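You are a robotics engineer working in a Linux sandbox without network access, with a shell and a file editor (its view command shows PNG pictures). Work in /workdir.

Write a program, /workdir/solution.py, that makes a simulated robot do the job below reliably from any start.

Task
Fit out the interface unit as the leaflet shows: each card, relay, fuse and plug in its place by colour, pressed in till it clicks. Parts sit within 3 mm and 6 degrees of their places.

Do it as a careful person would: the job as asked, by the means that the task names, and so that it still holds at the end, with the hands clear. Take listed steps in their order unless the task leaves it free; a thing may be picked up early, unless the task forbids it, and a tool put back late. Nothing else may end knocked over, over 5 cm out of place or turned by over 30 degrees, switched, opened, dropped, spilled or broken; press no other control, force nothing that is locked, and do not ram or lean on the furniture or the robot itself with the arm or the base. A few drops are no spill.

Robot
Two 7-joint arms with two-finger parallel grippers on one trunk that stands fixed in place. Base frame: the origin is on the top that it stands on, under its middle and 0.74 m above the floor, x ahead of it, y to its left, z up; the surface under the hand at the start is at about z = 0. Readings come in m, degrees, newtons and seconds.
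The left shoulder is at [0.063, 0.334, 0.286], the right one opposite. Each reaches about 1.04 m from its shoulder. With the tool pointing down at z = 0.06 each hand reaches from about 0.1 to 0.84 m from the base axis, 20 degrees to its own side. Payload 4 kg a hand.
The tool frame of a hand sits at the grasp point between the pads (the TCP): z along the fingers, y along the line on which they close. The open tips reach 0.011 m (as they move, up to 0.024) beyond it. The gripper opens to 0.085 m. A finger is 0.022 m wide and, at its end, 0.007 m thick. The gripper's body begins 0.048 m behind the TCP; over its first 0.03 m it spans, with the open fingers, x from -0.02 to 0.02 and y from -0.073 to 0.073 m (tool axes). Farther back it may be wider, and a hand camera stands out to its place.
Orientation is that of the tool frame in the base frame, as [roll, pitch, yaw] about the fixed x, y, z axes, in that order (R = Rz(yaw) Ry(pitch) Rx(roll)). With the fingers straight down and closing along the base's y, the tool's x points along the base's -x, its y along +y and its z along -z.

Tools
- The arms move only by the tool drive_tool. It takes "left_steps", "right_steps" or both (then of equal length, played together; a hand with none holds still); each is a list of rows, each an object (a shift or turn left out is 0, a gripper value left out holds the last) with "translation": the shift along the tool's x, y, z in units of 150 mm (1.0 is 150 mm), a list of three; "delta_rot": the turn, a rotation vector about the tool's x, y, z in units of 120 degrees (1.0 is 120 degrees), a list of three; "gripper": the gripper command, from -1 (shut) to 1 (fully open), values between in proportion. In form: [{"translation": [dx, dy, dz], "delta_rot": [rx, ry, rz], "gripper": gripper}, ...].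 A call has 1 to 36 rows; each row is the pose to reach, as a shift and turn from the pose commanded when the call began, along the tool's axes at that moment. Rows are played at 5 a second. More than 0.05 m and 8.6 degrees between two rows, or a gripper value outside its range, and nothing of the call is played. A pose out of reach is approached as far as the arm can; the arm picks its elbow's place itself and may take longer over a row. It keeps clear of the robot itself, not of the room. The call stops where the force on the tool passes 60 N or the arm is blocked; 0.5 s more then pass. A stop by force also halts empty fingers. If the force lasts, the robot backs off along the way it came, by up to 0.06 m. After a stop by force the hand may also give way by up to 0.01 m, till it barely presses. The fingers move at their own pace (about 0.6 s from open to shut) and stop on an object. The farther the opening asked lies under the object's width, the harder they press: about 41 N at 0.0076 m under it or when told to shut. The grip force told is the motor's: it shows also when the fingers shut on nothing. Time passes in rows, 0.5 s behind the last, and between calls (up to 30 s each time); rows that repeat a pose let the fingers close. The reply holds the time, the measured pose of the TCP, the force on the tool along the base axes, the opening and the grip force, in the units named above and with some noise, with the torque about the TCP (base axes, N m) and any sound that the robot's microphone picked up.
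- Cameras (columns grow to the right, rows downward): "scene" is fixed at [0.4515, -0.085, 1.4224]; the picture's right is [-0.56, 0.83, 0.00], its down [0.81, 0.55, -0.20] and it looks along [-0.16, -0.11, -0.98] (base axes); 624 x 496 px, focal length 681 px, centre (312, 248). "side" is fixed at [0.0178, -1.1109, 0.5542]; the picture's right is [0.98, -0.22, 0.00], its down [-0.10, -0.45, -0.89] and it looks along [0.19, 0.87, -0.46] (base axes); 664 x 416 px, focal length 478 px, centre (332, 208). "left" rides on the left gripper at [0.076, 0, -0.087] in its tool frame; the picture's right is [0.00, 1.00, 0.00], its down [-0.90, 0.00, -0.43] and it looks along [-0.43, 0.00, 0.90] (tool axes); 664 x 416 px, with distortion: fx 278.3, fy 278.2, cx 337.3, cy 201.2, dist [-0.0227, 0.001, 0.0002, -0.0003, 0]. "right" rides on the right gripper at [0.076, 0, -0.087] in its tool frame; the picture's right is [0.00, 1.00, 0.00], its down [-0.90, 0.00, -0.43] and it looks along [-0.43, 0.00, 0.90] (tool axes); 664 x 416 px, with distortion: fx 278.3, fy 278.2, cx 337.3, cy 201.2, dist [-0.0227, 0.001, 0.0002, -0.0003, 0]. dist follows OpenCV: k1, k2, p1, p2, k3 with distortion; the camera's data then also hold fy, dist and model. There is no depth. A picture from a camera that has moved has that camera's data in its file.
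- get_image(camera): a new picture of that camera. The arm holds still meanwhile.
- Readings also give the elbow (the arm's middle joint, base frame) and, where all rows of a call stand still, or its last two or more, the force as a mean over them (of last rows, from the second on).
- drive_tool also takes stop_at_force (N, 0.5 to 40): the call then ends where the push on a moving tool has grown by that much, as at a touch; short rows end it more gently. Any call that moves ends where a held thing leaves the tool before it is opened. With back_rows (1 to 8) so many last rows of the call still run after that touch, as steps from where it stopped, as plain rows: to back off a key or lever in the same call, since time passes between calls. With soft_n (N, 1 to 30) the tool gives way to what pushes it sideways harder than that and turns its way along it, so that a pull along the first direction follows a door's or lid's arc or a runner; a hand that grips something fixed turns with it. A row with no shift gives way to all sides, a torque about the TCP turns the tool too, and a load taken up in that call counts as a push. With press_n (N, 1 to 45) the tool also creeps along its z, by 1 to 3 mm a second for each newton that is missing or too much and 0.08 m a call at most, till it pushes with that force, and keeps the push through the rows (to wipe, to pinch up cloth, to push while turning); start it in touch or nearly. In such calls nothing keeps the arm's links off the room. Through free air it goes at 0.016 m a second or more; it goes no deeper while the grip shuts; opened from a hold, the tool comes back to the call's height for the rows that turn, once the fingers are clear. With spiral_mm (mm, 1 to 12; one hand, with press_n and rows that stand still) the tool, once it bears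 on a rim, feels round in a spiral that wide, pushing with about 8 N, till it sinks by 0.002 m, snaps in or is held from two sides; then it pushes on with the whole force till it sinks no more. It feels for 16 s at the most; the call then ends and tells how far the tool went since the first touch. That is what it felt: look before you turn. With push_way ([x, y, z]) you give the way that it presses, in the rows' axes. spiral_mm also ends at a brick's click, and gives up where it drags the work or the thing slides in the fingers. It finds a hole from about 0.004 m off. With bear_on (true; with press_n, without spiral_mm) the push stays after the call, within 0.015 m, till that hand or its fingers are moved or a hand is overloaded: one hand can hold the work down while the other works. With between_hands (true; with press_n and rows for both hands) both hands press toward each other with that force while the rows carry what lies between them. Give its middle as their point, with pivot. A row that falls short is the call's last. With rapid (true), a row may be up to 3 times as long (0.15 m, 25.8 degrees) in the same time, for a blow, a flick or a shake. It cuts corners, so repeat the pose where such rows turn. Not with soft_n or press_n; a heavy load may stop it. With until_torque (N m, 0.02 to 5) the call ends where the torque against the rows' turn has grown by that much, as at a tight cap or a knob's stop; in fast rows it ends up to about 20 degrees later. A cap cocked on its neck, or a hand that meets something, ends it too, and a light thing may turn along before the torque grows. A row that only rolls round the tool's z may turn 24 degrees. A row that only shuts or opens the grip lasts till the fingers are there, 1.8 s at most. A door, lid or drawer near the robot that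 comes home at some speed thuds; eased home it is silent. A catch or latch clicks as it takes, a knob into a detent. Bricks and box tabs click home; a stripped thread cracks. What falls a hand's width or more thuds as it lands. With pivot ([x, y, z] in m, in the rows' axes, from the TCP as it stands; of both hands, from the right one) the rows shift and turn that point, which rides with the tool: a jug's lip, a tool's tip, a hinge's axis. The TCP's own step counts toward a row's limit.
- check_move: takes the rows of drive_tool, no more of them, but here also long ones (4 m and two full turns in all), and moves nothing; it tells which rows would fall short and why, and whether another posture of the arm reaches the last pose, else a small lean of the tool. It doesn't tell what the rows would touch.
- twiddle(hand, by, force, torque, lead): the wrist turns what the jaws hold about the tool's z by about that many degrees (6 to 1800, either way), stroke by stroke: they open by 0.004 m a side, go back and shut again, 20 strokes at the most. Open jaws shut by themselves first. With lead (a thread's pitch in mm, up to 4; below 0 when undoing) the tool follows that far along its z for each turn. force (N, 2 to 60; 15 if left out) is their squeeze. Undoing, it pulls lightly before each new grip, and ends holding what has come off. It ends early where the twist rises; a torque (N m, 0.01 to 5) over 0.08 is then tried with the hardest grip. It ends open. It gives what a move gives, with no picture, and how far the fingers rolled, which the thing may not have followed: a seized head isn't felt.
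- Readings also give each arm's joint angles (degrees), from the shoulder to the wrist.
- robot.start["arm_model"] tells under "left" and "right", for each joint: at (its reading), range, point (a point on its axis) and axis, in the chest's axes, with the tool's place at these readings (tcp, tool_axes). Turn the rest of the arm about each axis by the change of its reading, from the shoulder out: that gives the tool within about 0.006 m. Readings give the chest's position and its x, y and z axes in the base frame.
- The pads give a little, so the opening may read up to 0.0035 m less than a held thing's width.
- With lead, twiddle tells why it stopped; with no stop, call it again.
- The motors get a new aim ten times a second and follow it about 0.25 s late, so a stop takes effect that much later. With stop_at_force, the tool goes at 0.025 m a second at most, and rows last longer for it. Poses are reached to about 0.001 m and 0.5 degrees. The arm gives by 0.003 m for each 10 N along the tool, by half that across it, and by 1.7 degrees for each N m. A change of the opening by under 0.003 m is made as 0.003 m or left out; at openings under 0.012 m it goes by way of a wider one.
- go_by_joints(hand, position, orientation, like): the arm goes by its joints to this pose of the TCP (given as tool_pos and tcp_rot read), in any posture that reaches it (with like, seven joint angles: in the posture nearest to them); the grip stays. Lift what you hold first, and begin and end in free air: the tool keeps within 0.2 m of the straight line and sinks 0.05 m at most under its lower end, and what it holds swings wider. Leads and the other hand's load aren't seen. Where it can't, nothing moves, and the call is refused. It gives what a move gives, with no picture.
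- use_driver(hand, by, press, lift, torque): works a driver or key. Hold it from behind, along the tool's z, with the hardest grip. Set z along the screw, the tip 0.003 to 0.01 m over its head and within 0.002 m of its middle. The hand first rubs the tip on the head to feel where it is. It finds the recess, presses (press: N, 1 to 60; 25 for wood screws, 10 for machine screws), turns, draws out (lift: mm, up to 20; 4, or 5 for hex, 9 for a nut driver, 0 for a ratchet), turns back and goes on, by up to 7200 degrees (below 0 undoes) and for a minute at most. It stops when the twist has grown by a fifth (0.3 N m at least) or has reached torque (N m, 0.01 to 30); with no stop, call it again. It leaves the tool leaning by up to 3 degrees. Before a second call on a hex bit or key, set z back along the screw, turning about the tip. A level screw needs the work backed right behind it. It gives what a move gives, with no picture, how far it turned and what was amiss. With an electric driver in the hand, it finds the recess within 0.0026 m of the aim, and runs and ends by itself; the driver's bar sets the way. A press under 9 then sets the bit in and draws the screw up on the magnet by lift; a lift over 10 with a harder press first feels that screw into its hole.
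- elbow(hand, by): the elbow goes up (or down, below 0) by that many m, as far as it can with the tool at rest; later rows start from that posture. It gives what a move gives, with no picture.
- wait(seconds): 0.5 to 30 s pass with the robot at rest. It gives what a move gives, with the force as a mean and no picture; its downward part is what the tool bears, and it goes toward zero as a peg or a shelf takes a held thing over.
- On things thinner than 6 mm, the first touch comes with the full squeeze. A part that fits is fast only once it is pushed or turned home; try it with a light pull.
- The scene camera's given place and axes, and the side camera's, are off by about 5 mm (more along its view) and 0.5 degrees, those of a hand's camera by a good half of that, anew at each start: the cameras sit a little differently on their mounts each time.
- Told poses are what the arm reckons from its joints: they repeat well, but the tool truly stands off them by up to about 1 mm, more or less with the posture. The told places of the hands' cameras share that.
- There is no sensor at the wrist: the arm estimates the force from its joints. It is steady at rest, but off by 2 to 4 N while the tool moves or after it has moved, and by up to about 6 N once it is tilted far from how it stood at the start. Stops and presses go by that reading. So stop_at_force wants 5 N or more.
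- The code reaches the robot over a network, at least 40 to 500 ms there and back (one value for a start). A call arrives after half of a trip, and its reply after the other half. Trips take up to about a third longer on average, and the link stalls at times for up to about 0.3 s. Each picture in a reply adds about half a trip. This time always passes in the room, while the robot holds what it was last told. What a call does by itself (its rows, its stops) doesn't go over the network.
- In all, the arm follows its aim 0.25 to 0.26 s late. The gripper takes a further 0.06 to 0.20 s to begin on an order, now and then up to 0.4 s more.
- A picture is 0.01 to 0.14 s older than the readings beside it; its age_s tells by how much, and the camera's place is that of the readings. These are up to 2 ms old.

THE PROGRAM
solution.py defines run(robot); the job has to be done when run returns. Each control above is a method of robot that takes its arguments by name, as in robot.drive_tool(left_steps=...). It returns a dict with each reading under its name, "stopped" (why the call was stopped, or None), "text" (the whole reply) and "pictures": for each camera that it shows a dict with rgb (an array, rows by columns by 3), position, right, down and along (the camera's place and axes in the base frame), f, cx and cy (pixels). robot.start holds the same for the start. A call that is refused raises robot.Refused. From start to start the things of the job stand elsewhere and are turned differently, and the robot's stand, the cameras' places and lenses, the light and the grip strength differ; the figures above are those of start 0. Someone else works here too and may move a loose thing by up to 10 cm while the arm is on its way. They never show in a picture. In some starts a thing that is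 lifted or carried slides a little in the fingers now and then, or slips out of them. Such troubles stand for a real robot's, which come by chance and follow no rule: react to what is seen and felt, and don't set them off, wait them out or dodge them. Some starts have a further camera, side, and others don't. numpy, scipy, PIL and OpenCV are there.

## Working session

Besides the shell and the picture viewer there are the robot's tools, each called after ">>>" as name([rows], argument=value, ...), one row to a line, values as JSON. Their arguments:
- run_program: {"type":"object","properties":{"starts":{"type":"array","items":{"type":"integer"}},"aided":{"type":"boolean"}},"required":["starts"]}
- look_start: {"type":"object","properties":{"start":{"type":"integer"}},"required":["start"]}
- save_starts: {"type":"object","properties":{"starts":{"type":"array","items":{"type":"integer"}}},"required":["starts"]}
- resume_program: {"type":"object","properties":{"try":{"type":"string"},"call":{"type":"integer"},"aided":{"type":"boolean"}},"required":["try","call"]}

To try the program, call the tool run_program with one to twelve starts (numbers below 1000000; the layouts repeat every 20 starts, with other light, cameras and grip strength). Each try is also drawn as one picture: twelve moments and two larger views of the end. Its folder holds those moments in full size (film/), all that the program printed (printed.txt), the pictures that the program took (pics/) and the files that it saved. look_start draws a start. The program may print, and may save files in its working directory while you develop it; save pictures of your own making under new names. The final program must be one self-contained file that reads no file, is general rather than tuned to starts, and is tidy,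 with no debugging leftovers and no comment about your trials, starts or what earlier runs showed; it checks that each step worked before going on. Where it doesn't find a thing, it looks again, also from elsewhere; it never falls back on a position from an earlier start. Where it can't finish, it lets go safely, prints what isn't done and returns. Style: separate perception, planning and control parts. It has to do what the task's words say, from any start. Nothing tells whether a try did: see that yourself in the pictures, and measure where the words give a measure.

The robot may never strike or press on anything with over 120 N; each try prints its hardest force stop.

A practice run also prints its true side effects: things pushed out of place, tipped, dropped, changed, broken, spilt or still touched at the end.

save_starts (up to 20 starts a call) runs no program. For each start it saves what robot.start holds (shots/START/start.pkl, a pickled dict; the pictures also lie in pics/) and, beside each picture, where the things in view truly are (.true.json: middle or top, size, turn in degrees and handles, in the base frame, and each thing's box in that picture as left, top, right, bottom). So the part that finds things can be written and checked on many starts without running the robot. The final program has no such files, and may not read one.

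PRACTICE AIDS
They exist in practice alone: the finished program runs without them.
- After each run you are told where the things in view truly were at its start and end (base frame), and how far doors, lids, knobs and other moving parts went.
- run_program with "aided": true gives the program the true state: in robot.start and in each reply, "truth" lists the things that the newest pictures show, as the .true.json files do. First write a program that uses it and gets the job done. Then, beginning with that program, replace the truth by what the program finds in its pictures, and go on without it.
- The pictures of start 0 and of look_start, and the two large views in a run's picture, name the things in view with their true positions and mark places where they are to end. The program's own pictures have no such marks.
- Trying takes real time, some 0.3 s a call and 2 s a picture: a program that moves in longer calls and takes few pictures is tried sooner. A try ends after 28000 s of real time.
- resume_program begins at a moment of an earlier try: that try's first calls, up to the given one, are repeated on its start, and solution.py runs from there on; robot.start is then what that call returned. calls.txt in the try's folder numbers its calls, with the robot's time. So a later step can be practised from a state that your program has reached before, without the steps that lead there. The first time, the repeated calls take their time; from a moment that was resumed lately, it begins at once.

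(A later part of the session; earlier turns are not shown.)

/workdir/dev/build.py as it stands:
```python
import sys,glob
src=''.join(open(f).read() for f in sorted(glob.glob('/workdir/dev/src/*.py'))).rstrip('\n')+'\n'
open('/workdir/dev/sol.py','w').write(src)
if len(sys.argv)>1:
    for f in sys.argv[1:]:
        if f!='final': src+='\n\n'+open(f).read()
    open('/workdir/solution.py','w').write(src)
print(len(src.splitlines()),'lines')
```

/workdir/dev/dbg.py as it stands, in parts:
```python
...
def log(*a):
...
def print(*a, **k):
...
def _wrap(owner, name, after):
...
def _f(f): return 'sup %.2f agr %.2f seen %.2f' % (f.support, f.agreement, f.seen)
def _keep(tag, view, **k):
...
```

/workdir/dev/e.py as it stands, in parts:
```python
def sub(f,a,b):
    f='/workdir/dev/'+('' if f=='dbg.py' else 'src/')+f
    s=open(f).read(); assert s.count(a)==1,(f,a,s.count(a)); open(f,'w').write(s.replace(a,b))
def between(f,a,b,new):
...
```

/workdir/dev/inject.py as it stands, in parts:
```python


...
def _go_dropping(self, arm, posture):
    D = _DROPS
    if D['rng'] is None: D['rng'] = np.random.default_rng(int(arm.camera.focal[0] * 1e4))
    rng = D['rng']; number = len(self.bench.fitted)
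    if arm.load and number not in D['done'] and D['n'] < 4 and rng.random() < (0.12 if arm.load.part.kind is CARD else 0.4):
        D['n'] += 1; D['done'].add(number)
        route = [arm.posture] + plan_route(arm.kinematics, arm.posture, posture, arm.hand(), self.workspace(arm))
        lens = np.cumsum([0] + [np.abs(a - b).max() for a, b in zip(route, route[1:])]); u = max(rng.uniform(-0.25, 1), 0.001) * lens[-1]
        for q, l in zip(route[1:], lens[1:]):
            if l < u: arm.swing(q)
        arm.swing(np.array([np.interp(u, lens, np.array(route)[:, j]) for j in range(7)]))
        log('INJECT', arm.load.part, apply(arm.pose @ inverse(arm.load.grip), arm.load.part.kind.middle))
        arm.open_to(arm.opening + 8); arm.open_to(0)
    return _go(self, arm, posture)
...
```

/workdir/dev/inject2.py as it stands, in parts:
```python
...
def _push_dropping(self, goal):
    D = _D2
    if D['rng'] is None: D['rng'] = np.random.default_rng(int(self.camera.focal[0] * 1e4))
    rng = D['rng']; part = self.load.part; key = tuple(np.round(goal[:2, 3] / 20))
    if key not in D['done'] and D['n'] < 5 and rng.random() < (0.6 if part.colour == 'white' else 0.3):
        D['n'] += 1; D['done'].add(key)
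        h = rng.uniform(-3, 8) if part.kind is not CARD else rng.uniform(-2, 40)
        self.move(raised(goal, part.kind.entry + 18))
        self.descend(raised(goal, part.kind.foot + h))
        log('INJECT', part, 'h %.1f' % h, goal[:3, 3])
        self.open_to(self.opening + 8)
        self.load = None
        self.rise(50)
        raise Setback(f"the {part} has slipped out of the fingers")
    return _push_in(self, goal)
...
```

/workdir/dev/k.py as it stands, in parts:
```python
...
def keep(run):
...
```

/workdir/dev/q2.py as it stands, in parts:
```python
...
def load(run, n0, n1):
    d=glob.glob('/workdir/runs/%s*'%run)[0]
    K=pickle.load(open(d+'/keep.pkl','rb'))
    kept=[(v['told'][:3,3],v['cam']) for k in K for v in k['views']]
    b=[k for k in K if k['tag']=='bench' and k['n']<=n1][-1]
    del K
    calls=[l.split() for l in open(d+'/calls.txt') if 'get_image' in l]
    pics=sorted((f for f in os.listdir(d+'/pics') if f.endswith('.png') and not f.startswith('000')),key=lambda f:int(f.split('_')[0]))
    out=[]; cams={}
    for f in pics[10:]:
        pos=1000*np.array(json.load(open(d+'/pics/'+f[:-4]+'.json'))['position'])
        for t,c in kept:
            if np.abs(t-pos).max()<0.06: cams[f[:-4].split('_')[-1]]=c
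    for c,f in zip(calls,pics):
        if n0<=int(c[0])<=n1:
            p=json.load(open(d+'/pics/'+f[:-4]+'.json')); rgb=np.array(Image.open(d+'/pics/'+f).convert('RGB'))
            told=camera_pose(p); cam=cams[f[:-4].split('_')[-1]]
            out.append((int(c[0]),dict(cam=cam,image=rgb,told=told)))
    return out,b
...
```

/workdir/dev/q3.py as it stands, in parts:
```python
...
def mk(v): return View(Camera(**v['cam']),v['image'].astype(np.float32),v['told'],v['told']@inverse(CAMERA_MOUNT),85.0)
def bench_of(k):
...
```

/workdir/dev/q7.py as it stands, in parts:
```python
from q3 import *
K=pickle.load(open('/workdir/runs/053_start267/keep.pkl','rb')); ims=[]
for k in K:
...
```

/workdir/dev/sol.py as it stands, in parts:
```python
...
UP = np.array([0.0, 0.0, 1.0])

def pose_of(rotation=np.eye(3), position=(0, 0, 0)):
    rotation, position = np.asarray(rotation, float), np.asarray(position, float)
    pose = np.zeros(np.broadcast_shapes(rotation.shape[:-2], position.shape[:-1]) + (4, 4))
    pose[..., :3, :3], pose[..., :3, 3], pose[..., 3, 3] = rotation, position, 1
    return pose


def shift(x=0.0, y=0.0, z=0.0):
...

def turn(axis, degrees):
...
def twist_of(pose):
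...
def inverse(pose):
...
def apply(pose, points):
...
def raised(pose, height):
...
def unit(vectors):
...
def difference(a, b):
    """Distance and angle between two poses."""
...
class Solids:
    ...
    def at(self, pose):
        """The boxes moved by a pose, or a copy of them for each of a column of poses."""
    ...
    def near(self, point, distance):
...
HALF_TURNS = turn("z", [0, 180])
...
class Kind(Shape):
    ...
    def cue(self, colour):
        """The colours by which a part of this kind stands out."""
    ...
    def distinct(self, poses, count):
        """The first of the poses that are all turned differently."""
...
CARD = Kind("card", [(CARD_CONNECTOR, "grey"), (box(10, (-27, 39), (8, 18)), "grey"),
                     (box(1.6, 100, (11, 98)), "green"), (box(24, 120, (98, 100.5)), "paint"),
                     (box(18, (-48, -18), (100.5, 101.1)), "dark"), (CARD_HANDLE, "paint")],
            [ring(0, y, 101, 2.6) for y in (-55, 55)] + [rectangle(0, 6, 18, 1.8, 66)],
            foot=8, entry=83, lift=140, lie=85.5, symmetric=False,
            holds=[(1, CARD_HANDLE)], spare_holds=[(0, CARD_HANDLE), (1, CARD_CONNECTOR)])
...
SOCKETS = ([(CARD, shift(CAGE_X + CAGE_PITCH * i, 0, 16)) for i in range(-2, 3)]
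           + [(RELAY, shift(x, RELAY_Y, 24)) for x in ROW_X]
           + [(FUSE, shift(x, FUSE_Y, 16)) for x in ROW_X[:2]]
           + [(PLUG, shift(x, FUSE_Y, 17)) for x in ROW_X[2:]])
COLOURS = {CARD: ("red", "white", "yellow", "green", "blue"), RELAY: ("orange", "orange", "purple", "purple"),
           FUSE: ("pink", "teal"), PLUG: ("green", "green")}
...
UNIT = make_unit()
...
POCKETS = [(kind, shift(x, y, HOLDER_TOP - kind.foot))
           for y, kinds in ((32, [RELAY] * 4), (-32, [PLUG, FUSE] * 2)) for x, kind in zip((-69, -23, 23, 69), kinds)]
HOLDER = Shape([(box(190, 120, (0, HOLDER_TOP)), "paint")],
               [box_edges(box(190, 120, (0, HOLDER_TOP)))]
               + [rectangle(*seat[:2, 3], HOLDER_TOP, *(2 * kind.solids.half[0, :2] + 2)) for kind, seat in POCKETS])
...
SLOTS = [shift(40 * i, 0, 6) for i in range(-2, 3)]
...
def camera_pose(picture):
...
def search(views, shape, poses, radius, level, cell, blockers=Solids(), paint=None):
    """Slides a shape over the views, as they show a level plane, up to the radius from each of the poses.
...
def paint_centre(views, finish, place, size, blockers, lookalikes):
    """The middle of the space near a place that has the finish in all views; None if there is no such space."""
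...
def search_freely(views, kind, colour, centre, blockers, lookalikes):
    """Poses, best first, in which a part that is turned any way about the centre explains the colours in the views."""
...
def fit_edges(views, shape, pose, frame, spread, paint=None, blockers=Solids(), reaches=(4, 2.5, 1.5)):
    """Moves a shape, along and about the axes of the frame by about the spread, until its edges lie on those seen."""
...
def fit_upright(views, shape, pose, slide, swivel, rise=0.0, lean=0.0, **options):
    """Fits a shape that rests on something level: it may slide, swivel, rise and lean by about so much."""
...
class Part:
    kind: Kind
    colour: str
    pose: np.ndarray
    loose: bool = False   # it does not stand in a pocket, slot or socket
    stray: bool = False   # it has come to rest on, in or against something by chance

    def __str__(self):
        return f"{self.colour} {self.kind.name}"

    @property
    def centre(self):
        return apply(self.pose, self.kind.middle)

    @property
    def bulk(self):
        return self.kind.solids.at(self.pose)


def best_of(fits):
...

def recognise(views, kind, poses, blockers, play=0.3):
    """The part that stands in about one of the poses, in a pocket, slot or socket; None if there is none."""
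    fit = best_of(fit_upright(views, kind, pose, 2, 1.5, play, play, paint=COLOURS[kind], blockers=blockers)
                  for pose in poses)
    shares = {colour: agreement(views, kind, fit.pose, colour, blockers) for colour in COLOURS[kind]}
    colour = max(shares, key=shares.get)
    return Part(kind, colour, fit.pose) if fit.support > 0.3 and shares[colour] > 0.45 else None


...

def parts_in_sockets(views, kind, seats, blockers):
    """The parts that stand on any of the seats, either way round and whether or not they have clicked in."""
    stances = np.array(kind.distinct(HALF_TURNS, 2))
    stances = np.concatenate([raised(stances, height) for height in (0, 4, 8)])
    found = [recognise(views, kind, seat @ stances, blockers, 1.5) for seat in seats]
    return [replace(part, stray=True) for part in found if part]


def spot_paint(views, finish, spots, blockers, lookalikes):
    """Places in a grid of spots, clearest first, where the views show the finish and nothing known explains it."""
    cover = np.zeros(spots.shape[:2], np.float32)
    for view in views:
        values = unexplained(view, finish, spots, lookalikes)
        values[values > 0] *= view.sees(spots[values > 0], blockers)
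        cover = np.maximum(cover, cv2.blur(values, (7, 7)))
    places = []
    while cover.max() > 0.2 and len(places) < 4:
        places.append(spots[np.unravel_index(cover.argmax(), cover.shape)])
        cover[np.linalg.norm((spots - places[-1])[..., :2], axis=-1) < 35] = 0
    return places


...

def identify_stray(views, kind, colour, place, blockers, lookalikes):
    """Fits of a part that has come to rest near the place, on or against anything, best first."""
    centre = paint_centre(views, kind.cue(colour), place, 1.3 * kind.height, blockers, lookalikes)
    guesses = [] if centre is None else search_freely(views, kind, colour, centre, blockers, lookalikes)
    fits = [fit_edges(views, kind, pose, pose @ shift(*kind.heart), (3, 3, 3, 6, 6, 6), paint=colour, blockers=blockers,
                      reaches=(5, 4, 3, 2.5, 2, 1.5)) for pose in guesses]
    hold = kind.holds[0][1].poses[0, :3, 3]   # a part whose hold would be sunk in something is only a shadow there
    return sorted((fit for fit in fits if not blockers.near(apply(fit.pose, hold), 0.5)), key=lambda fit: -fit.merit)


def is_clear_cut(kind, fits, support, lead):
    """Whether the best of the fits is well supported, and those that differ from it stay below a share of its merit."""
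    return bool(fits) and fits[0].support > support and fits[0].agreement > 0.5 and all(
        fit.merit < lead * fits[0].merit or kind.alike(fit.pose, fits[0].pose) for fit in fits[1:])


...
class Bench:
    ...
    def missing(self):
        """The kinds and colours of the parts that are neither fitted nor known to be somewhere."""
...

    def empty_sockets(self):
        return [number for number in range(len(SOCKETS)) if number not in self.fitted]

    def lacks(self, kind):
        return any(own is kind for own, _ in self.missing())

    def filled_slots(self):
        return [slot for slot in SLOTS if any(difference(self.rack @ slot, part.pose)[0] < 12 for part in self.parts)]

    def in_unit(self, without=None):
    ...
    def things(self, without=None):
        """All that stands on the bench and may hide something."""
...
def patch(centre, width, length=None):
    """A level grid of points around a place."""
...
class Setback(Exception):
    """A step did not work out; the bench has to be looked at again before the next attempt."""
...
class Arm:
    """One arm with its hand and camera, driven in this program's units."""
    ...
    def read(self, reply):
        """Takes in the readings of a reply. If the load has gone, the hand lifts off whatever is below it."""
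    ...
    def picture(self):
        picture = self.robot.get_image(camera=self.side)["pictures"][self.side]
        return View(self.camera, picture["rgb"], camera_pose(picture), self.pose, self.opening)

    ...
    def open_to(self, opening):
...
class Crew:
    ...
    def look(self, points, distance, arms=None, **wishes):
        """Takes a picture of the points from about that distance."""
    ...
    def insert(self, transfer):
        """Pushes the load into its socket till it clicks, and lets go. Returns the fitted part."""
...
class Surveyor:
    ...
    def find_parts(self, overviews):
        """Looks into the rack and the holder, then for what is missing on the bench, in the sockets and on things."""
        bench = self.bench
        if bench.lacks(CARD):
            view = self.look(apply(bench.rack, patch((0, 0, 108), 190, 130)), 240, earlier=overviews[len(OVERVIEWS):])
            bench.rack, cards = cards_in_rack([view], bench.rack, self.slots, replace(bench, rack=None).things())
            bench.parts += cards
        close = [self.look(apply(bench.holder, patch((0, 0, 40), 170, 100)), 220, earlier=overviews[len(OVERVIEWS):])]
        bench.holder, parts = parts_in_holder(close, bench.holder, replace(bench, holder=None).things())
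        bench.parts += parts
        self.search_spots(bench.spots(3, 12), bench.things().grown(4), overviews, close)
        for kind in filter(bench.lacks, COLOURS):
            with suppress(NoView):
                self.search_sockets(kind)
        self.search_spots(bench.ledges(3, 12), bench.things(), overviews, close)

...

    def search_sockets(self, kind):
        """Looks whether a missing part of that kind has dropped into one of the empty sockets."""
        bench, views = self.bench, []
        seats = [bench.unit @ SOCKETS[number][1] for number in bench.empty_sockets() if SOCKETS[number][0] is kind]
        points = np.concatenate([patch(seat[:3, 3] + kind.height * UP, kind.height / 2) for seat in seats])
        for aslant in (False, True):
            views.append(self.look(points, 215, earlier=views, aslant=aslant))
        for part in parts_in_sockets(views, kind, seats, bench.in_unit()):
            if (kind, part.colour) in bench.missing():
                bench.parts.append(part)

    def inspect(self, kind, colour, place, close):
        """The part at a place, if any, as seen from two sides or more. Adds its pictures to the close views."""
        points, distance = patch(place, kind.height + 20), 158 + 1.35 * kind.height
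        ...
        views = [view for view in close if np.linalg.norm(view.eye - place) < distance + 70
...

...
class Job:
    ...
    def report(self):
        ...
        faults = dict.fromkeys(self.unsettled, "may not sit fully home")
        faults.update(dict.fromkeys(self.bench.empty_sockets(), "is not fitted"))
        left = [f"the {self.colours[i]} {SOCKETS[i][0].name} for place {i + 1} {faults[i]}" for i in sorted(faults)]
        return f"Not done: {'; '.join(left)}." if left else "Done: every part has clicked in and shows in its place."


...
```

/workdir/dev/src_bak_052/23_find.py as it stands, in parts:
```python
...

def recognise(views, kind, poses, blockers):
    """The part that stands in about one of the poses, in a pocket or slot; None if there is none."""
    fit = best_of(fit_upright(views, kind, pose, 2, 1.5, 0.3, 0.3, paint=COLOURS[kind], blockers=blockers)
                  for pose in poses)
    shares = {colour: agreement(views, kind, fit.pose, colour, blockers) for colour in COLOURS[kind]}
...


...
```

View /workdir/view/k.png

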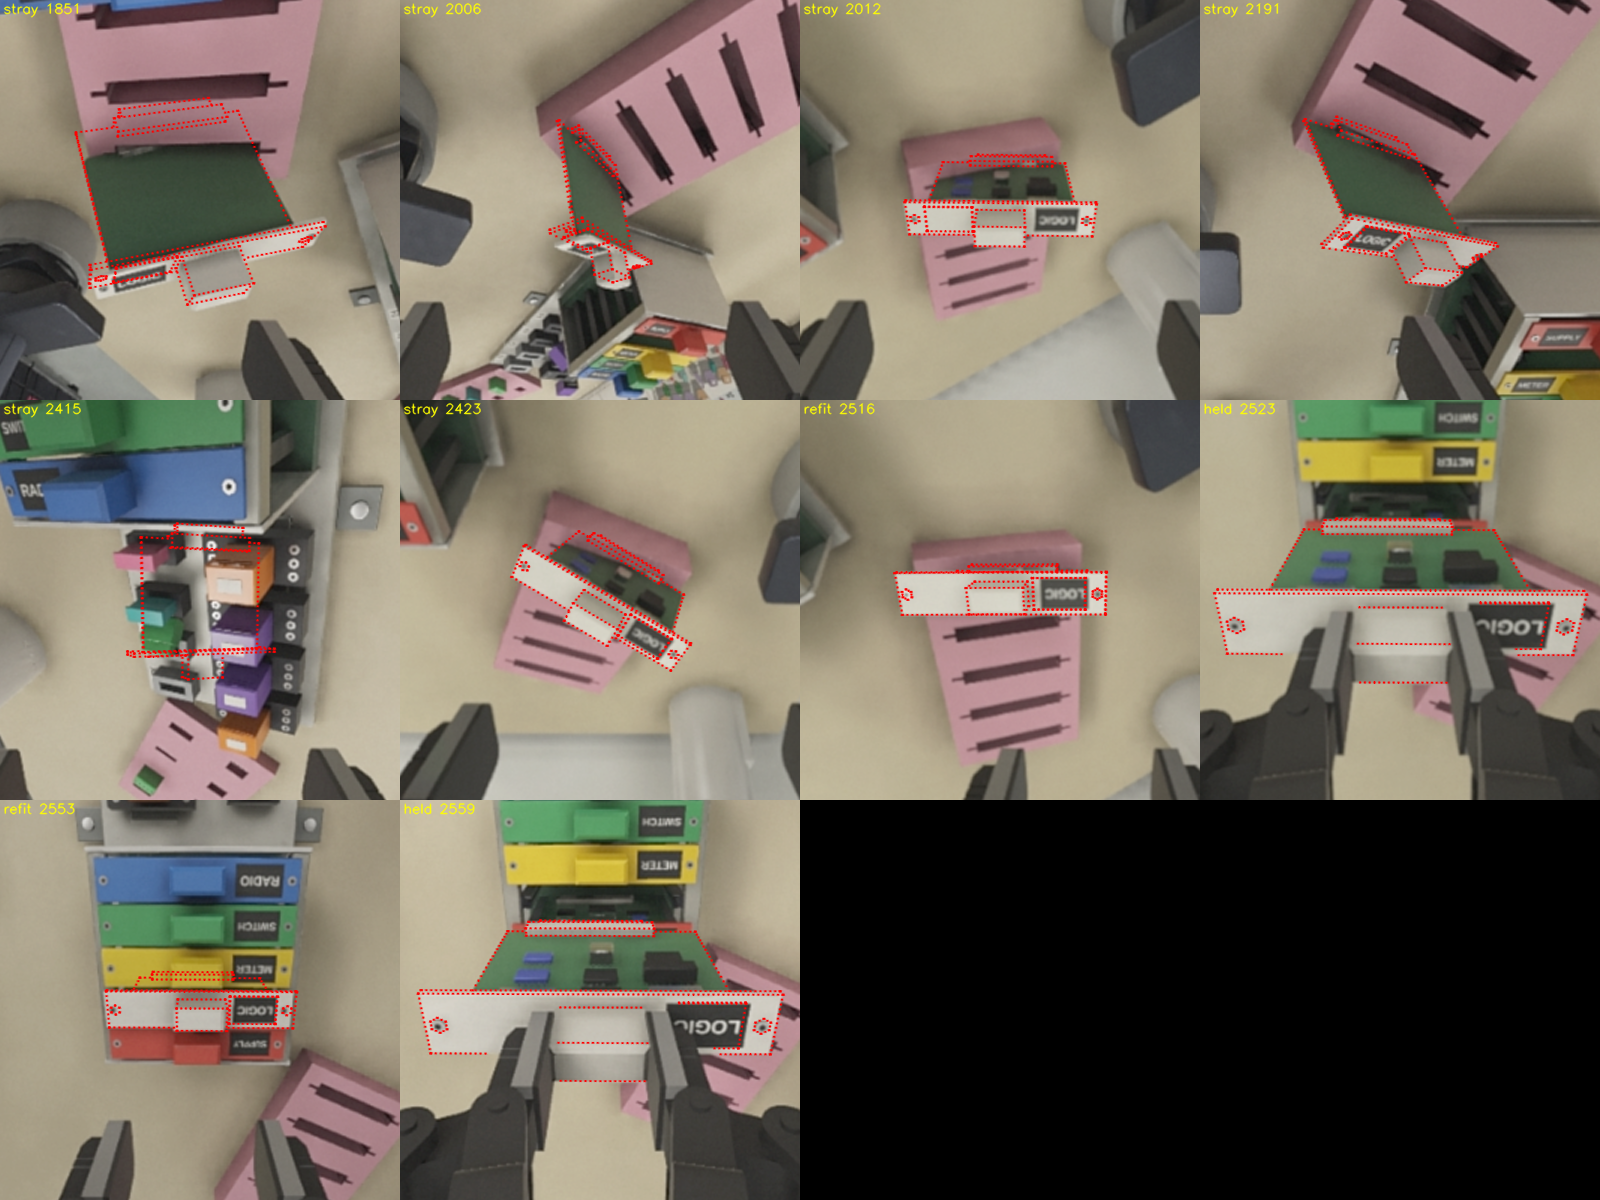

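```bash
cd /workdir && python3 - <<'E'
import sys; sys.path.insert(0,'/workdir/dev')
from e import *
between('23_find.py','def parts_in_sockets(','def spot_paint(','')
sub('23_find.py','''    stray: bool = False   # it has come to rest on, in or against something by chance
''','''    stray: bool = False   # it is loose and has come to rest on, in or against something else than the bench
''')
sub('23_find.py','''    loose: bool = False   # it does not stand in a pocket, slot or socket
''','''    loose: bool = False   # it does not stand properly in a pocket, slot or socket
''')
sub('23_find.py','''def recognise(views, kind, poses, blockers, play=0.3):
    """The part that stands in about one of the poses, in a pocket, slot or socket; None if there is none."""
    fit = best_of(fit_upright(views, kind, pose, 2, 1.5, play, play, paint=COLOURS[kind], blockers=blockers)
''','''def recognise(views, kind, poses, blockers):
    """The part that stands in about one of the poses, in a pocket or slot; None if there is none."""
    fit = best_of(fit_upright(views, kind, pose, 2, 1.5, 0.3, 0.3, paint=COLOURS[kind], blockers=blockers)
''')
between('23_find.py','def identify_stray(','def is_clear_cut(','''def fit_freely(views, kind, colour, guesses, blockers):
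    """Fits of a part that may be turned any way, from the guesses and from the best fit turned round, best first."""

    def fit_from(pose):
        return fit_edges(views, kind, pose, pose @ shift(*kind.heart), (3, 3, 3, 6, 6, 6), paint=colour,
                         blockers=blockers, reaches=(5, 4, 3, 2.5, 2, 1.5))

    fits = [fit_from(guess) for guess in guesses]
    fits += [fit_from(best_of(fits).pose @ HALF_TURNS[1])] if fits else []
    hold = kind.holds[0][1].poses[0, :3, 3]   # a part whose hold would be sunk in something is only a shadow there
    return sorted((fit for fit in fits if not blockers.near(apply(fit.pose, hold), 0.5)), key=lambda fit: -fit.merit)


def identify_stray(views, kind, colour, place, blockers, lookalikes):
    """Fits of a part that has come to rest near the place, on or against anything, best first."""
    centre = paint_centre(views, kind.cue(colour), place, 1.3 * kind.height, blockers, lookalikes)
    guesses = [] if centre is None else search_freely(views, kind, colour, centre, blockers, lookalikes)
    return fit_freely(views, kind, colour, guesses, blockers)


def identify_stuck(views, kind, colour, seat, blockers):
    """Fits of a part that has dropped into a pocket, slot or socket, where it may stand high and cocked, best first."""
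    angles = range(-20, 21, 10)
    poses = np.array([raised(seat, 6) @ flip @ turn("x", cock) @ turn("y", lean)
                      for flip in kind.distinct(HALF_TURNS, 2) for cock in angles for lean in angles])
    level, cell = seat[2, 3] + 0.85 * kind.height, max(1.0, kind.height / 50)
    matches = search(views, kind, poses, kind.height / 5, level, cell, blockers, colour)
    return fit_freely(views, kind, colour, [pose for score, pose in matches[:10] if score > 0], blockers)


''')
sub('23_find.py','''    def empty_sockets(self):
        return [number for number in range(len(SOCKETS)) if number not in self.fitted]

''','')
sub('23_find.py','''    def filled_slots(self):
        return [slot for slot in SLOTS if any(difference(self.rack @ slot, part.pose)[0] < 12 for part in self.parts)]
''','''    def is_taken(self, seat):
        return any(difference(seat, part.pose)[0] < 12 for part in self.parts + list(self.fitted.values()))

    def filled_slots(self):
        return [slot for slot in SLOTS if self.is_taken(self.rack @ slot)]

    def free_seats(self, kind):
        """Where a part of that kind would stand in the empty places of its rack or holder, and in those of the unit."""
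        store = (self.rack, [(CARD, slot) for slot in SLOTS]) if kind is CARD else (self.holder, POCKETS)
        return [[pose @ seat for own, seat in seats if own is kind and not self.is_taken(pose @ seat)]
                for pose, seats in (store, (self.unit, SOCKETS))]
''')
sub('50_job.py','''        faults.update(dict.fromkeys(self.bench.empty_sockets(), "is not fitted"))
''','''        faults.update({number: "is not fitted" for number in range(len(SOCKETS)) if number not in self.bench.fitted})
''')
sub('42_survey.py','''        for kind in filter(bench.lacks, COLOURS):
            with suppress(NoView):
                self.search_sockets(kind)
''','''        for kind in COLOURS:
            for seats in bench.free_seats(kind):
                if bench.lacks(kind):
                    with suppress(NoView):
                        self.search_seats(kind, seats)
''')
sub('42_survey.py','''then for what is missing on the bench, in the sockets and on things."""''','''then for what is missing on the bench, in seats and on things."""''')
between('42_survey.py','    def search_sockets(','    def inspect(','''    def search_seats(self, kind, seats):
        """Looks whether a missing part of that kind has dropped into one of the seats and sticks there."""
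        bench, views = self.bench, []
        points = np.concatenate([patch(seat[:3, 3] + kind.height * UP, kind.height) for seat in seats])
        for aslant in (False, True):
            views.append(self.look(points, 190 + kind.height / 2, earlier=views, aslant=aslant))
        for seat, colour in itertools.product(seats, COLOURS[kind]):
            if (kind, colour) in bench.missing():
                blockers = replace(bench, unit=None).things() + UNIT.solids.at(bench.unit)
                fits = identify_stuck(views, kind, colour, seat, blockers)
                if is_clear_cut(kind, fits, 0.5, 0.9):
                    bench.parts.append(Part(kind, colour, fits[0].pose, loose=True, stray=True))

''')
s=open('/workdir/dev/dbg.py').read()
s+='''def _st(r, v, kind, col, seat, b):
    if r: log('stuck', col, kind.name, seat[:3, 3], ['%.2f/%.2f' % (f.support, f.agreement) for f in r[:3]], twist_of(inverse(seat) @ r[0].pose), is_clear_cut(kind, r, 0.5, 0.9))
    if r: _keep('stuck', v, kind=kind.name, colour=col, seat=seat, pose=r[0].pose, blockers=b.__dict__)
_wrap(G, 'identify_stuck', _st)
def _rc(r, v, kind, poses, b):
    if r:
        f = fit_upright(v, kind, r.pose, 2, 1.5, 0.3, 0.3, paint=r.colour, blockers=b)
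        log('  recog', r, _f(f), min((twist_of(inverse(p) @ r.pose) for p in poses), key=np.linalg.norm))
        if kind is not CARD and f.support < 0.55: _keep('recog', v, kind=kind.name, colour=r.colour, pose=r.pose, seat=poses[0], blockers=b.__dict__)
_wrap(G, 'recognise', _rc)
'''
open('/workdir/dev/dbg.py','w').write(s)
E
cat > dev/inject3.py <<'E'


# ---- let parts go while they are lifted, at random (development only)
_rise = Arm.rise
_D3 = {'n': 0, 'rng': None, 'done': set()}
def _rise_dropping(self, height):
    D = _D3
    if D['rng'] is None: D['rng'] = np.random.default_rng(int(abs(self.camera.correction[0, 3]) * 1e6))
    rng = D['rng']
    if self.load and not self.load.part.loose and height == self.load.part.kind.lift and str(self.load.part) not in D['done']:
        part = self.load.part; D['done'].add(str(part))
        if D['n'] < 5 and rng.random() < (0.3 if part.kind is CARD else 0.8):
            D['n'] += 1
            h = rng.uniform(8, 45) if part.kind is not CARD else rng.uniform(25, 110)
            _rise(self, h)
            log('INJECT', part, 'h %.1f' % h, part.pose[:3, 3])
            self.open_to(self.opening + 8)
            self.load = None
            _rise(self, 50)
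            raise Setback(f"the {part} has slipped out of the fingers")
    return _rise(self, height)
Arm.rise = _rise_dropping
E
python3 dev/build.py dev/dbg.py dev/inject3.py && awk 'length>120' dev/sol.py | head; grep -n "in_unit\|empty_sockets" dev/sol.py; cat dev/src/32_look.py
```

```text
2290 lines
1048:    def in_unit(self, without=None):
2039:                        if not is_in_place(views[-1], part, bench.in_unit(without=part))}
# ======================================================================================================================
# Planning: where to look from
# ======================================================================================================================

VIEW_DIRECTIONS = [(0, 0)] + [(azimuth, slant) for slant in (14, 28, 42) for azimuth in range(0, 360, 45)]
VIEW_POSES = np.array([turn("z", azimuth) @ turn("y", slant) @ turn("z", roll - azimuth) @ turn("x", 180)
                       for azimuth, slant in VIEW_DIRECTIONS for roll in range(0, 360, 30)])


def patch(centre, width, length=None):
    """A level grid of points around a place."""
    steps = np.linspace(-0.5, 0.5, 5)
    return centre + np.array([(a * width, b * (length or width), 0) for a in steps for b in steps])


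def plan_views(arm, points, distance, obstacles, blockers, earlier=(), line=-UP, aslant=False):
    """Postures, best first, in which the camera sees the points unlike the earlier views do.

    It looks about along the given line, or else aslant to it and from a side from which it has not looked before.
    """
    cameras = shift(*points.mean(0)) @ VIEW_POSES @ shift(z=-distance) @ turn("x", -8)
    tools = cameras @ inverse(CAMERA_MOUNT)
    postures, costs = arm.kinematics.best_postures(tools, 0, obstacles)
    bulk = hand_bulk(FULL_OPENING)
    costs[obstacles.gaps(tools[:, None] @ bulk.poses, bulk) < 22] = np.inf
    costs += np.abs(postures - arm.posture).max(1) / 90
    slants = angles_to(VIEW_POSES[:, :3, 2], line)
    if aslant:
        costs += np.abs(slants - 33) / 7
        costs += sum(6 * ramp(angles_to(VIEW_POSES[:, :3, 2], points.mean(0) - view.eye), 50, 10) for view in earlier)
    else:
        costs += slants / 22
    own = fingers(FULL_OPENING) + finger_links(FULL_OPENING)
    for i in np.flatnonzero(np.isfinite(costs)):
        seen = (arm.camera.frames(arm.camera.pixels(apply(inverse(cameras[i]), points)), 15)
                & ~(own.grown(5).at(tools[i]) + blockers).hide(cameras[i, :3, 3], points))
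        costs[i] += 12 * (1 - seen.mean())
        costs[i] += sum(5 * ramp(difference(cameras[i], view.pose)[1], 100, 20) for view in earlier if not aslant)
    return [(costs[i], postures[i], tools[i]) for i in np.argsort(costs)[:6] if np.isfinite(costs[i])]
```

>>> run_program(starts=[271,272,273,274,275])

```text
start 271: the program ran to its end; ended at 2070 s after 801 calls; force stops 0; side effects: none; picture: runs/054_start271/film.png
truly, at the start (base frame, m): red plug-in card middle [0.291, 0.438, 0.067], turned -95.0 degrees; white plug-in card middle [0.283, 0.359, 0.067], turned -95.0 degrees; yellow plug-in card middle [0.298, 0.518, 0.067], turned -95.0 degrees; green plug-in card middle [0.287, 0.398, 0.067], turned -95.0 degrees; blue plug-in card middle [0.294, 0.478, 0.067], turned -95.0 degrees; orange relay middle [0.332, -0.213, 0.03], turned -90.0 degrees; purple relay middle [0.431, -0.127, 0.011], turned -98.0 degrees; purple relay middle [0.403, -0.189, 0.011], turned -155.0 degrees; orange relay middle [0.312, -0.348, 0.011], turned -3.0 degrees; pink fuse middle [0.096, -0.24, 0.005], turned -142.0 degrees; teal fuse middle [0.193, -0.234, 0.005], turned -41.0 degrees; green terminal plug middle [0.084, -0.105, 0.008], turned -177.0 degrees; green terminal plug middle [0.268, -0.213, 0.022], turned -90.0 degrees; card holder middle [0.291, 0.44, 0.02], turned -95.0 degrees; leaflet middle [0.606, -0.003, 0.133], turned -93.0 degrees; relay holder middle [0.3, -0.19, 0.008], turned -90.0 degrees
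truly, at the end (base frame, m): red plug-in card middle [0.32, 0.261, 0.077], turned -90.0 degrees; white plug-in card middle [0.32, 0.235, 0.077], turned -90.0 degrees; yellow plug-in card middle [0.32, 0.21, 0.077], turned -90.0 degrees; green plug-in card middle [0.32, 0.185, 0.077], turned -90.0 degrees; blue plug-in card middle [0.32, 0.159, 0.077], turned -90.0 degrees; orange relay middle [0.354, 0.098, 0.047], turned -90.0 degrees; purple relay middle [0.354, 0.018, 0.047], turned -90.0 degrees; purple relay middle [0.354, 0.058, 0.047], turned -90.0 degrees; orange relay middle [0.354, -0.022, 0.047], turned -90.0 degrees; pink fuse middle [0.28, 0.098, 0.033], turned -90.0 degrees; teal fuse middle [0.28, 0.058, 0.033], turned -90.0 degrees; green terminal plug middle [0.28, -0.022, 0.032], turned -90.0 degrees; green terminal plug middle [0.28, 0.018, 0.032], turned -90.0 degrees
Setback: the red card has slipped out of the fingers.
Setback: the yellow card has slipped out of the fingers.
Setback: the green card has slipped out of the fingers.
Setback: the orange relay has slipped out of the fingers.
Setback: the green plug has slipped out of the fingers.
Done: every part has clicked in and shows in its place.

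start 272: the program ran to its end; ended at 1840 s after 786 calls; force stops 0; side effects: none; picture: runs/054_start272/film.png
truly, at the start (base frame, m): red plug-in card middle [0.261, 0.371, 0.067], turned -96.0 degrees; white plug-in card middle [0.252, 0.291, 0.067], turned -96.0 degrees; yellow plug-in card middle [0.269, 0.45, 0.067], turned -96.0 degrees; green plug-in card middle [0.257, 0.331, 0.067], turned -96.0 degrees; blue plug-in card middle [0.265, 0.411, 0.067], turned -96.0 degrees; orange relay middle [0.334, -0.293, 0.011], turned 101.0 degrees; purple relay middle [0.368, -0.159, 0.011], turned 12.0 degrees; purple relay middle [0.264, -0.169, 0.03], turned -94.0 degrees; orange relay middle [0.393, -0.258, 0.011], turned -146.0 degrees; pink fuse middle [0.168, -0.377, 0.005], turned 134.0 degrees; teal fuse middle [0.2, -0.164, 0.022], turned -94.0 degrees; green terminal plug middle [0.204, -0.118, 0.022], turned -94.0 degrees; green terminal plug middle [0.197, -0.21, 0.022], turned -94.0 degrees; leaflet middle [0.582, -0.121, 0.133], turned -90.0 degrees; relay holder middle [0.23, -0.189, 0.008], turned -94.0 degrees; card holder middle [0.261, 0.373, 0.02], turned -96.0 degrees
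truly, at the end (base frame, m): red plug-in card middle [0.32, 0.211, 0.077], turned -90.0 degrees; white plug-in card middle [0.32, 0.185, 0.077], turned -90.0 degrees; yellow plug-in card middle [0.32, 0.16, 0.077], turned -90.0 degrees; green plug-in card middle [0.32, 0.135, 0.077], turned -90.0 degrees; blue plug-in card middle [0.32, 0.109, 0.077], turned -90.0 degrees; orange relay middle [0.354, 0.048, 0.047], turned -90.0 degrees; purple relay middle [0.354, -0.032, 0.047], turned -90.0 degrees; purple relay middle [0.354, 0.008, 0.047], turned 90.0 degrees; orange relay middle [0.354, -0.072, 0.047], turned -90.0 degrees; pink fuse middle [0.28, 0.048, 0.033], turned -90.0 degrees; teal fuse middle [0.28, 0.008, 0.033], turned -90.0 degrees; green terminal plug middle [0.28, -0.032, 0.032], turned -90.0 degrees; green terminal plug middle [0.28, -0.072, 0.032], turned -90.0 degrees
Setback: the yellow card has slipped out of the fingers.
Setback: the green card has slipped out of the fingers.
Setback: the purple relay has slipped out of the fingers.
Setback: the purple relay has slipped out of the fingers.
Setback: the teal fuse has slipped out of the fingers.
Setback: the green plug has slipped out of the fingers.
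Done: every part has clicked in and shows in its place.

start 273: the program ran to its end; ended at 1571 s after 662 calls; force stops 0; side effects: none; picture: runs/054_start273/film.png
truly, at the start (base frame, m): red plug-in card middle [0.234, 0.558, 0.067], turned -73.0 degrees; white plug-in card middle [0.257, 0.482, 0.067], turned -73.0 degrees; yellow plug-in card middle [0.211, 0.635, 0.067], turned -73.0 degrees; green plug-in card middle [0.245, 0.52, 0.067], turned -73.0 degrees; blue plug-in card middle [0.222, 0.597, 0.067], turned -73.0 degrees; orange relay middle [0.341, -0.126, 0.03], turned -97.0 degrees; purple relay middle [0.352, -0.035, 0.03], turned -97.0 degrees; purple relay middle [0.347, -0.081, 0.03], turned -97.0 degrees; orange relay middle [0.253, -0.275, 0.011], turned 91.0 degrees; pink fuse middle [0.074, -0.164, 0.005], turned -71.0 degrees; teal fuse middle [0.283, -0.073, 0.022], turned -97.0 degrees; green terminal plug middle [0.15, -0.081, 0.008], turned 31.0 degrees; green terminal plug middle [0.277, -0.119, 0.022], turned -97.0 degrees; leaflet middle [0.547, -0.041, 0.133], turned -102.0 degrees; relay holder middle [0.312, -0.1, 0.008], turned -97.0 degrees; card holder middle [0.233, 0.56, 0.02], turned -73.0 degrees
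truly, at the end (base frame, m): red plug-in card middle [0.32, 0.361, 0.077], turned -90.0 degrees; white plug-in card middle [0.32, 0.335, 0.077], turned -90.0 degrees; yellow plug-in card middle [0.32, 0.31, 0.077], turned -90.0 degrees; green plug-in card middle [0.32, 0.285, 0.077], turned -90.0 degrees; blue plug-in card middle [0.32, 0.259, 0.077], turned -90.0 degrees; orange relay middle [0.354, 0.198, 0.047], turned -90.0 degrees; purple relay middle [0.354, 0.158, 0.047], turned -90.0 degrees; purple relay middle [0.354, 0.118, 0.047], turned -90.0 degrees; orange relay middle [0.354, 0.078, 0.047], turned -90.0 degrees; pink fuse middle [0.28, 0.198, 0.033], turned -89.0 degrees; teal fuse middle [0.28, 0.158, 0.033], turned -90.0 degrees; green terminal plug middle [0.28, 0.078, 0.032], turned -90.0 degrees; green terminal plug middle [0.28, 0.118, 0.032], turned -90.0 degrees
Setback: the blue card has slipped out of the fingers.
Setback: the orange relay has slipped out of the fingers.
Setback: the purple relay has slipped out of the fingers.
Setback: the teal fuse has slipped out of the fingers.
Setback: the green plug has slipped out of the fingers.
Done: every part has clicked in and shows in its place.

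start 274: the program ran to its end; ended at 2486 s after 1008 calls; force stops 0; side effects: none; picture: runs/054_start274/film.png
truly, at the start (base frame, m): red plug-in card middle [0.342, 0.464, 0.067], turned -107.0 degrees; white plug-in card middle [0.318, 0.387, 0.067], turned -107.0 degrees; yellow plug-in card middle [0.365, 0.54, 0.067], turned -107.0 degrees; green plug-in card middle [0.33, 0.425, 0.067], turned -107.0 degrees; blue plug-in card middle [0.353, 0.502, 0.067], turned -107.0 degrees; orange relay middle [0.455, -0.118, 0.011], turned 46.0 degrees; purple relay middle [0.332, -0.121, 0.03], turned -90.0 degrees; purple relay middle [0.388, -0.191, 0.011], turned -93.0 degrees; orange relay middle [0.332, -0.259, 0.03], turned -90.0 degrees; pink fuse middle [0.283, -0.368, 0.005], turned 108.0 degrees; teal fuse middle [0.268, -0.167, 0.022], turned -90.0 degrees; green terminal plug middle [0.108, 0.004, 0.008], turned 72.0 degrees; green terminal plug middle [0.198, -0.096, 0.008], turned -117.0 degrees; card holder middle [0.342, 0.465, 0.02], turned -107.0 degrees; leaflet middle [0.608, 0.029, 0.133], turned -88.0 degrees; relay holder middle [0.3, -0.19, 0.008], turned -90.0 degrees
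truly, at the end (base frame, m): red plug-in card middle [0.32, 0.261, 0.077], turned -90.0 degrees; white plug-in card middle [0.32, 0.235, 0.077], turned -90.0 degrees; yellow plug-in card middle [0.32, 0.21, 0.077], turned -90.0 degrees; green plug-in card middle [0.32, 0.185, 0.077], turned -90.0 degrees; blue plug-in card middle [0.32, 0.159, 0.077], turned -90.0 degrees; orange relay middle [0.354, -0.022, 0.047], turned -89.0 degrees; purple relay middle [0.354, 0.058, 0.047], turned -89.0 degrees; purple relay middle [0.354, 0.018, 0.047], turned -89.0 degrees; orange relay middle [0.354, 0.098, 0.047], turned -89.0 degrees; pink fuse middle [0.28, 0.098, 0.033], turned -89.0 degrees; teal fuse middle [0.28, 0.058, 0.033], turned -89.0 degrees; green terminal plug middle [0.28, -0.022, 0.032], turned -91.0 degrees; green terminal plug middle [0.28, 0.018, 0.032], turned -89.0 degrees
Setback: the yellow card has slipped out of the fingers.
Setback: the blue card has slipped out of the fingers.
Setback: the orange relay has slipped out of the fingers.
Setback: the purple relay has slipped out of the fingers.
Setback: the fingers did not close properly on the purple relay.
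Setback: the teal fuse has slipped out of the fingers.
Done: every part has clicked in and shows in its place.

start 275: the program ran to its end; ended at 1670 s after 724 calls; force stops 0; side effects: none; picture: runs/054_start275/film.png
truly, at the start (base frame, m): red plug-in card middle [0.31, 0.315, 0.067], turned -123.0 degrees; white plug-in card middle [0.266, 0.248, 0.067], turned -123.0 degrees; yellow plug-in card middle [0.354, 0.381, 0.067], turned -123.0 degrees; green plug-in card middle [0.288, 0.281, 0.067], turned -123.0 degrees; blue plug-in card middle [0.332, 0.348, 0.067], turned -123.0 degrees; orange relay middle [0.368, -0.294, 0.03], turned -97.0 degrees; purple relay middle [0.379, -0.203, 0.03], turned -97.0 degrees; purple relay middle [0.373, -0.249, 0.03], turned -97.0 degrees; orange relay middle [0.437, -0.424, 0.011], turned 120.0 degrees; pink fuse middle [0.226, -0.34, 0.005], turned 176.0 degrees; teal fuse middle [0.31, -0.241, 0.022], turned -97.0 degrees; green terminal plug middle [0.139, -0.123, 0.008], turned -86.0 degrees; green terminal plug middle [0.304, -0.286, 0.022], turned -97.0 degrees; leaflet middle [0.537, -0.134, 0.133], turned -94.0 degrees; relay holder middle [0.339, -0.267, 0.008], turned -97.0 degrees; card holder middle [0.311, 0.316, 0.02], turned -123.0 degrees
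truly, at the end (base frame, m): red plug-in card middle [0.32, 0.161, 0.077], turned -90.0 degrees; white plug-in card middle [0.32, 0.135, 0.077], turned -90.0 degrees; yellow plug-in card middle [0.32, 0.11, 0.077], turned -90.0 degrees; green plug-in card middle [0.32, 0.085, 0.077], turned -90.0 degrees; blue plug-in card middle [0.32, 0.059, 0.077], turned -90.0 degrees; orange relay middle [0.354, -0.002, 0.047], turned -90.0 degrees; purple relay middle [0.354, -0.042, 0.047], turned -90.0 degrees; purple relay middle [0.354, -0.082, 0.047], turned -90.0 degrees; orange relay middle [0.354, -0.122, 0.047], turned -89.0 degrees; pink fuse middle [0.28, -0.002, 0.033], turned -90.0 degrees; teal fuse middle [0.28, -0.042, 0.033], turned -89.0 degrees; green terminal plug middle [0.28, -0.122, 0.032], turned 90.0 degrees; green terminal plug middle [0.28, -0.082, 0.032], turned -90.0 degrees
Setback: the red card has slipped out of the fingers.
Setback: the yellow card has slipped out of the fingers.
Setback: the orange relay has slipped out of the fingers.
Setback: the purple relay has slipped out of the fingers.
Setback: the teal fuse has slipped out of the fingers.
Done: every part has clicked in and shows in its place.
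```

```bash
cd /workdir; for d in runs/054*; do echo == $d; grep -E "INJECT|>>>|STRAY| stuck |DBGERR" $d/log.txt | grep -v "slipped" | cut -c1-170; done; python3 - <<'E'
import re,glob,numpy as np,collections
S=collections.defaultdict(list)
for f in glob.glob('/workdir/runs/054*/log.txt'):
    for l in open(f):
        m=re.search(r'recog (\w+) (\w+) sup ([\d.]+) agr ([\d.]+) seen ([\d.]+) \[(.*)\]',l)
        if m:
            t=np.array(m[6].split(),float); S[m[2]].append((float(m[3]),float(m[4]),np.linalg.norm(t[:2])))
            if m[2]!='card' and (float(m[3])<.5 or np.linalg.norm(t[:2])>1.8): print(f[-16:-8],l.strip())
for k,v in S.items(): print(k,len(v),np.percentile(np.array(v),[0,2,10,50,90,100],axis=0).T.round(2).tolist())
E
```

```text
== runs/054_start271
 240.2 #81 INJECT red card h 108.4 [290.6 440.5   5.9]
 510.8 #183 INJECT yellow card h 54.8 [296.2 520.2   6. ]
 726.8 #261 INJECT green card h 92.5 [284.9 398.8   5.9]
1083.8 #370 == socket 3 green card STRAY left  cost 1.9 grip 1.6 w 30 tilt 26/0 cam-0.0 [319.8 184.2] cpu 221
1232.6 #430 INJECT orange relay h 19.5 [ 331.9 -213.3    7.9]
1736.2 #643 INJECT green plug h 40.2 [ 267.4 -213.2    7. ]
2069.9 #801 >>> Done: every part has clicked in and shows in its place.
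== runs/054_start272
 269.8 #111 INJECT yellow card h 60.8 [265.3 453.    5.9]
 465.4 #172 == socket 2 yellow card STRAY left  cost 3.1 grip 1.8 w 30 tilt 23/20 cam-0.3 [320.4 160. ] cpu 108
 546.0 #210 INJECT green card h 44.0 [253.9 333.    5.9]
 739.2 #272 == socket 3 green card STRAY left  cost 1.8 grip 1.6 w 30 tilt 25/0 cam+0.0 [320.2 134.6] cpu 171
 904.1 #357 INJECT purple relay h 40.7 [ 263.8 -168.7    7.9]
1136.2 #443 == socket 6 purple relay STRAY left STAGED cost 1.8 grip 0.6 w 21 tilt 14/30 cam-0.5 [159.2  -0.8] cpu 243
1432.5 #589 INJECT teal fuse h 13.0 [ 199.6 -163.8    6. ]
1559.6 #636 INJECT green plug h 40.0 [ 202.9 -117.6    7. ]
1839.8 #786 >>> Done: every part has clicked in and shows in its place.
== runs/054_start273
 403.8 #162 INJECT blue card h 58.3 [220.7 597.8   5.9]
 604.4 #238 INJECT orange relay h 16.6 [ 341.  -128.     7.9]
 766.3 #296 INJECT purple relay h 32.4 [352.5 -36.6   7.9]
1098.2 #443 INJECT teal fuse h 35.4 [282.9 -74.2   6. ]
1240.0 #499 INJECT green plug h 24.1 [ 276.9 -120.4    7. ]
1570.7 #662 >>> Done: every part has clicked in and shows in its place.
== runs/054_start274
 315.1 #131 INJECT yellow card h 92.5 [364.2 540.9   5.9]
 684.3 #249 stuck yellow card [363.3 538.3   6. ] ['0.60/0.87', '0.59/0.87', '0.60/0.86'] [-3.2  0.1 15.3 -0.  11.8 -0.1] True
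 684.3 #249 == socket 2 yellow card STRAY left  cost 1.5 grip 1.1 w 30 tilt 11/0 cam+0.0 [317.4 209.4] cpu 180
 804.0 #304 INJECT blue card h 76.1 [352.2 499.8   5.8]
1181.7 #424 == socket 4 blue card STRAY left STAGED cost 6.9 grip 1.0 w 30 tilt 3/4 cam-0.1 [582.1 623. ] cpu 323
1284.9 #466 == socket 5 orange relay STRAY left STAGED cost 3.8 grip 0.6 w 28 tilt 5/5 cam-0.1 [ 166.9 -365.6] cpu 332
1333.0 #485 INJECT orange relay h 17.7 [ 330.5 -258.3    8. ]
1561.2 #571 INJECT purple relay h 15.7 [ 331. -122.    8.]
1706.1 #628 >>> Setback: the fingers did not close properly on the purple relay.
2061.1 #799 INJECT teal fuse h 18.7 [ 267.9 -166.7    5.9]
2486.3 #1008 >>> Done: every part has clicked in and shows in its place.
== runs/054_start275
 193.6 #66 INJECT red card h 107.2 [310.2 318.4   5.8]
 419.7 #165 INJECT yellow card h 39.3 [352.2 385.7   5.9]
 592.1 #220 == socket 2 yellow card STRAY left  cost 2.6 grip 1.5 w 30 tilt 17/10 cam-0.2 [320.3 110.9] cpu 114
 785.4 #304 INJECT orange relay h 24.8 [ 367.7 -293.7    7.9]
 947.6 #368 INJECT purple relay h 43.6 [ 379.3 -201.4    7.9]
1299.3 #528 INJECT teal fuse h 19.1 [ 309.9 -239.9    5.9]
1669.7 #723 >>> Done: every part has clicked in and shows in its place.
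start274 1620.4 #593   recog purple relay sup 0.37 agr 0.70 seen 1.00 [-1.1  1.1  0.   0.  -0.  -0.4]
card 47 [[0.55, 0.57, 0.6, 0.65, 0.7, 0.76], [0.62, 0.62, 0.65, 0.83, 0.84, 0.87], [0.1, 0.1, 0.25, 0.57, 1.2, 1.6]]
relay 44 [[0.37, 0.5, 0.55, 0.65, 0.74, 0.78], [0.68, 0.69, 0.7, 0.74, 0.82, 0.84], [0.1, 0.1, 0.2, 0.32, 0.75, 1.56]]
plug 32 [[0.53, 0.54, 0.56, 0.7, 0.73, 0.78], [0.75, 0.75, 0.8, 0.81, 0.93, 0.94], [0.0, 0.0, 0.1, 0.14, 0.28, 0.99]]
fuse 24 [[0.66, 0.66, 0.67, 0.74, 0.82, 0.83], [0.95, 0.95, 0.96, 1.0, 1.0, 1.0], [0.0, 0.0, 0.03, 0.17, 0.5, 1.02]]
```

```bash
cd /workdir && ls runs | cut -c1-3 | uniq -c | tail -14 | tr '\n' ' '; cat > dev/q8.py <<'E'
from q3 import *
import re
out=[]
for d in sorted(glob.glob('/workdir/runs/04[4-7]*')+glob.glob('/workdir/runs/051*')):
    if not os.path.exists(d+'/keep.pkl') or os.path.getsize(d+'/keep.pkl')>2e8: continue
    m=re.search(r'#(\d+) holder',open(d+'/log.txt').read())
    if not m: continue
    K=pickle.load(open(d+'/keep.pkl','rb')); n=int(m[1])
    b=[k for k in K if k['tag']=='bench'][0]; B=bench_of(b)
    kept=[(v['told'][:3,3],v['cam']) for k in K for v in k['views']]; del K
    calls=[int(l.split()[0]) for l in open(d+'/calls.txt') if 'get_image' in l]
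    pics=sorted((f for f in os.listdir(d+'/pics') if f.endswith('.png') and not f.startswith('000')),key=lambda f:int(f.split('_')[0]))
    cams={}
    for f in pics[10:]:
        pos=1000*np.array(json.load(open(d+'/pics/'+f[:-4]+'.json'))['position'])
        for t,c in kept:
            if np.abs(t-pos).max()<0.06: cams[f[:-4].split('_')[-1]]=c
    if n not in calls: continue
    f=pics[calls.index(n)]; p=json.load(open(d+'/pics/'+f[:-4]+'.json')); side=f[:-4].split('_')[-1]
    if side not in cams: continue
    v=mk(dict(cam=cams[side],image=np.array(Image.open(d+'/pics/'+f).convert('RGB')),told=camera_pose(p)))
    s=[fit_upright([v],q.kind,q.pose,2,1.5,.3,.3,paint=q.colour,blockers=HOLDER.solids.at(B.holder)).support for q in B.parts if not q.loose and q.kind is not CARD]
    out.append(min(s)); 
print(np.round(sorted(out),2))
E
cd dev; python3 q8.py
```

```text
      1 041       1 042       1 043       1 044       1 045      11 046      12 047       1 048       1 049       1 050      12 051      12 052       6 053       5 054 [0.42 0.49 0.5  0.5  0.51 0.54 0.55 0.55 0.56 0.56 0.57 0.57 0.57 0.58 0.59 0.59 0.6  0.6  0.6  0.61 0.62 0.63 0.63 0.64 0.65 0.67 0.67 0.67 0.68 0.69 0.73 0.74]
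```

```bash
cd /workdir && sed -i 's/int(self.camera.focal\[0\] \* 1e4)/int(abs(self.camera.correction[0, 3]) * 1e6)/; s/D\[.n.\] < 5/D["n"] < 4/; s/rng.uniform(-3, 8)/rng.uniform(1, 14)/; s/(0.6 if part.colour == .white. else 0.3)/(0.5 if part.colour == "white" or part.kind in (FUSE, PLUG) else 0.2)/' dev/inject2.py && sed -i 's/int(arm.camera.focal\[0\] \* 1e4)/int(abs(arm.camera.correction[0, 3]) * 1e6)/' dev/inject.py && cat dev/inject2.py && python3 dev/build.py dev/dbg.py dev/inject2.py && cp -r dev/src dev/src_bak_054
```

```text
# ---- let parts go in or just above their sockets, at random (development only)
_push_in = Arm.push_in
_D2 = {'n': 0, 'rng': None, 'done': set()}
def _push_dropping(self, goal):
    D = _D2
    if D['rng'] is None: D['rng'] = np.random.default_rng(int(abs(self.camera.correction[0, 3]) * 1e6))
    rng = D['rng']; part = self.load.part; key = tuple(np.round(goal[:2, 3] / 20))
    if key not in D['done'] and D["n"] < 4 and rng.random() < (0.5 if part.colour == "white" or part.kind in (FUSE, PLUG) else 0.2):
        D['n'] += 1; D['done'].add(key)
        h = rng.uniform(1, 14) if part.kind is not CARD else rng.uniform(-2, 40)
        self.move(raised(goal, part.kind.entry + 18))
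        self.descend(raised(goal, part.kind.foot + h))
        log('INJECT', part, 'h %.1f' % h, goal[:3, 3])
        self.open_to(self.opening + 8)
        self.load = None
        self.rise(50)
        raise Setback(f"the {part} has slipped out of the fingers")
    return _push_in(self, goal)
Arm.push_in = _push_dropping
2289 lines
```

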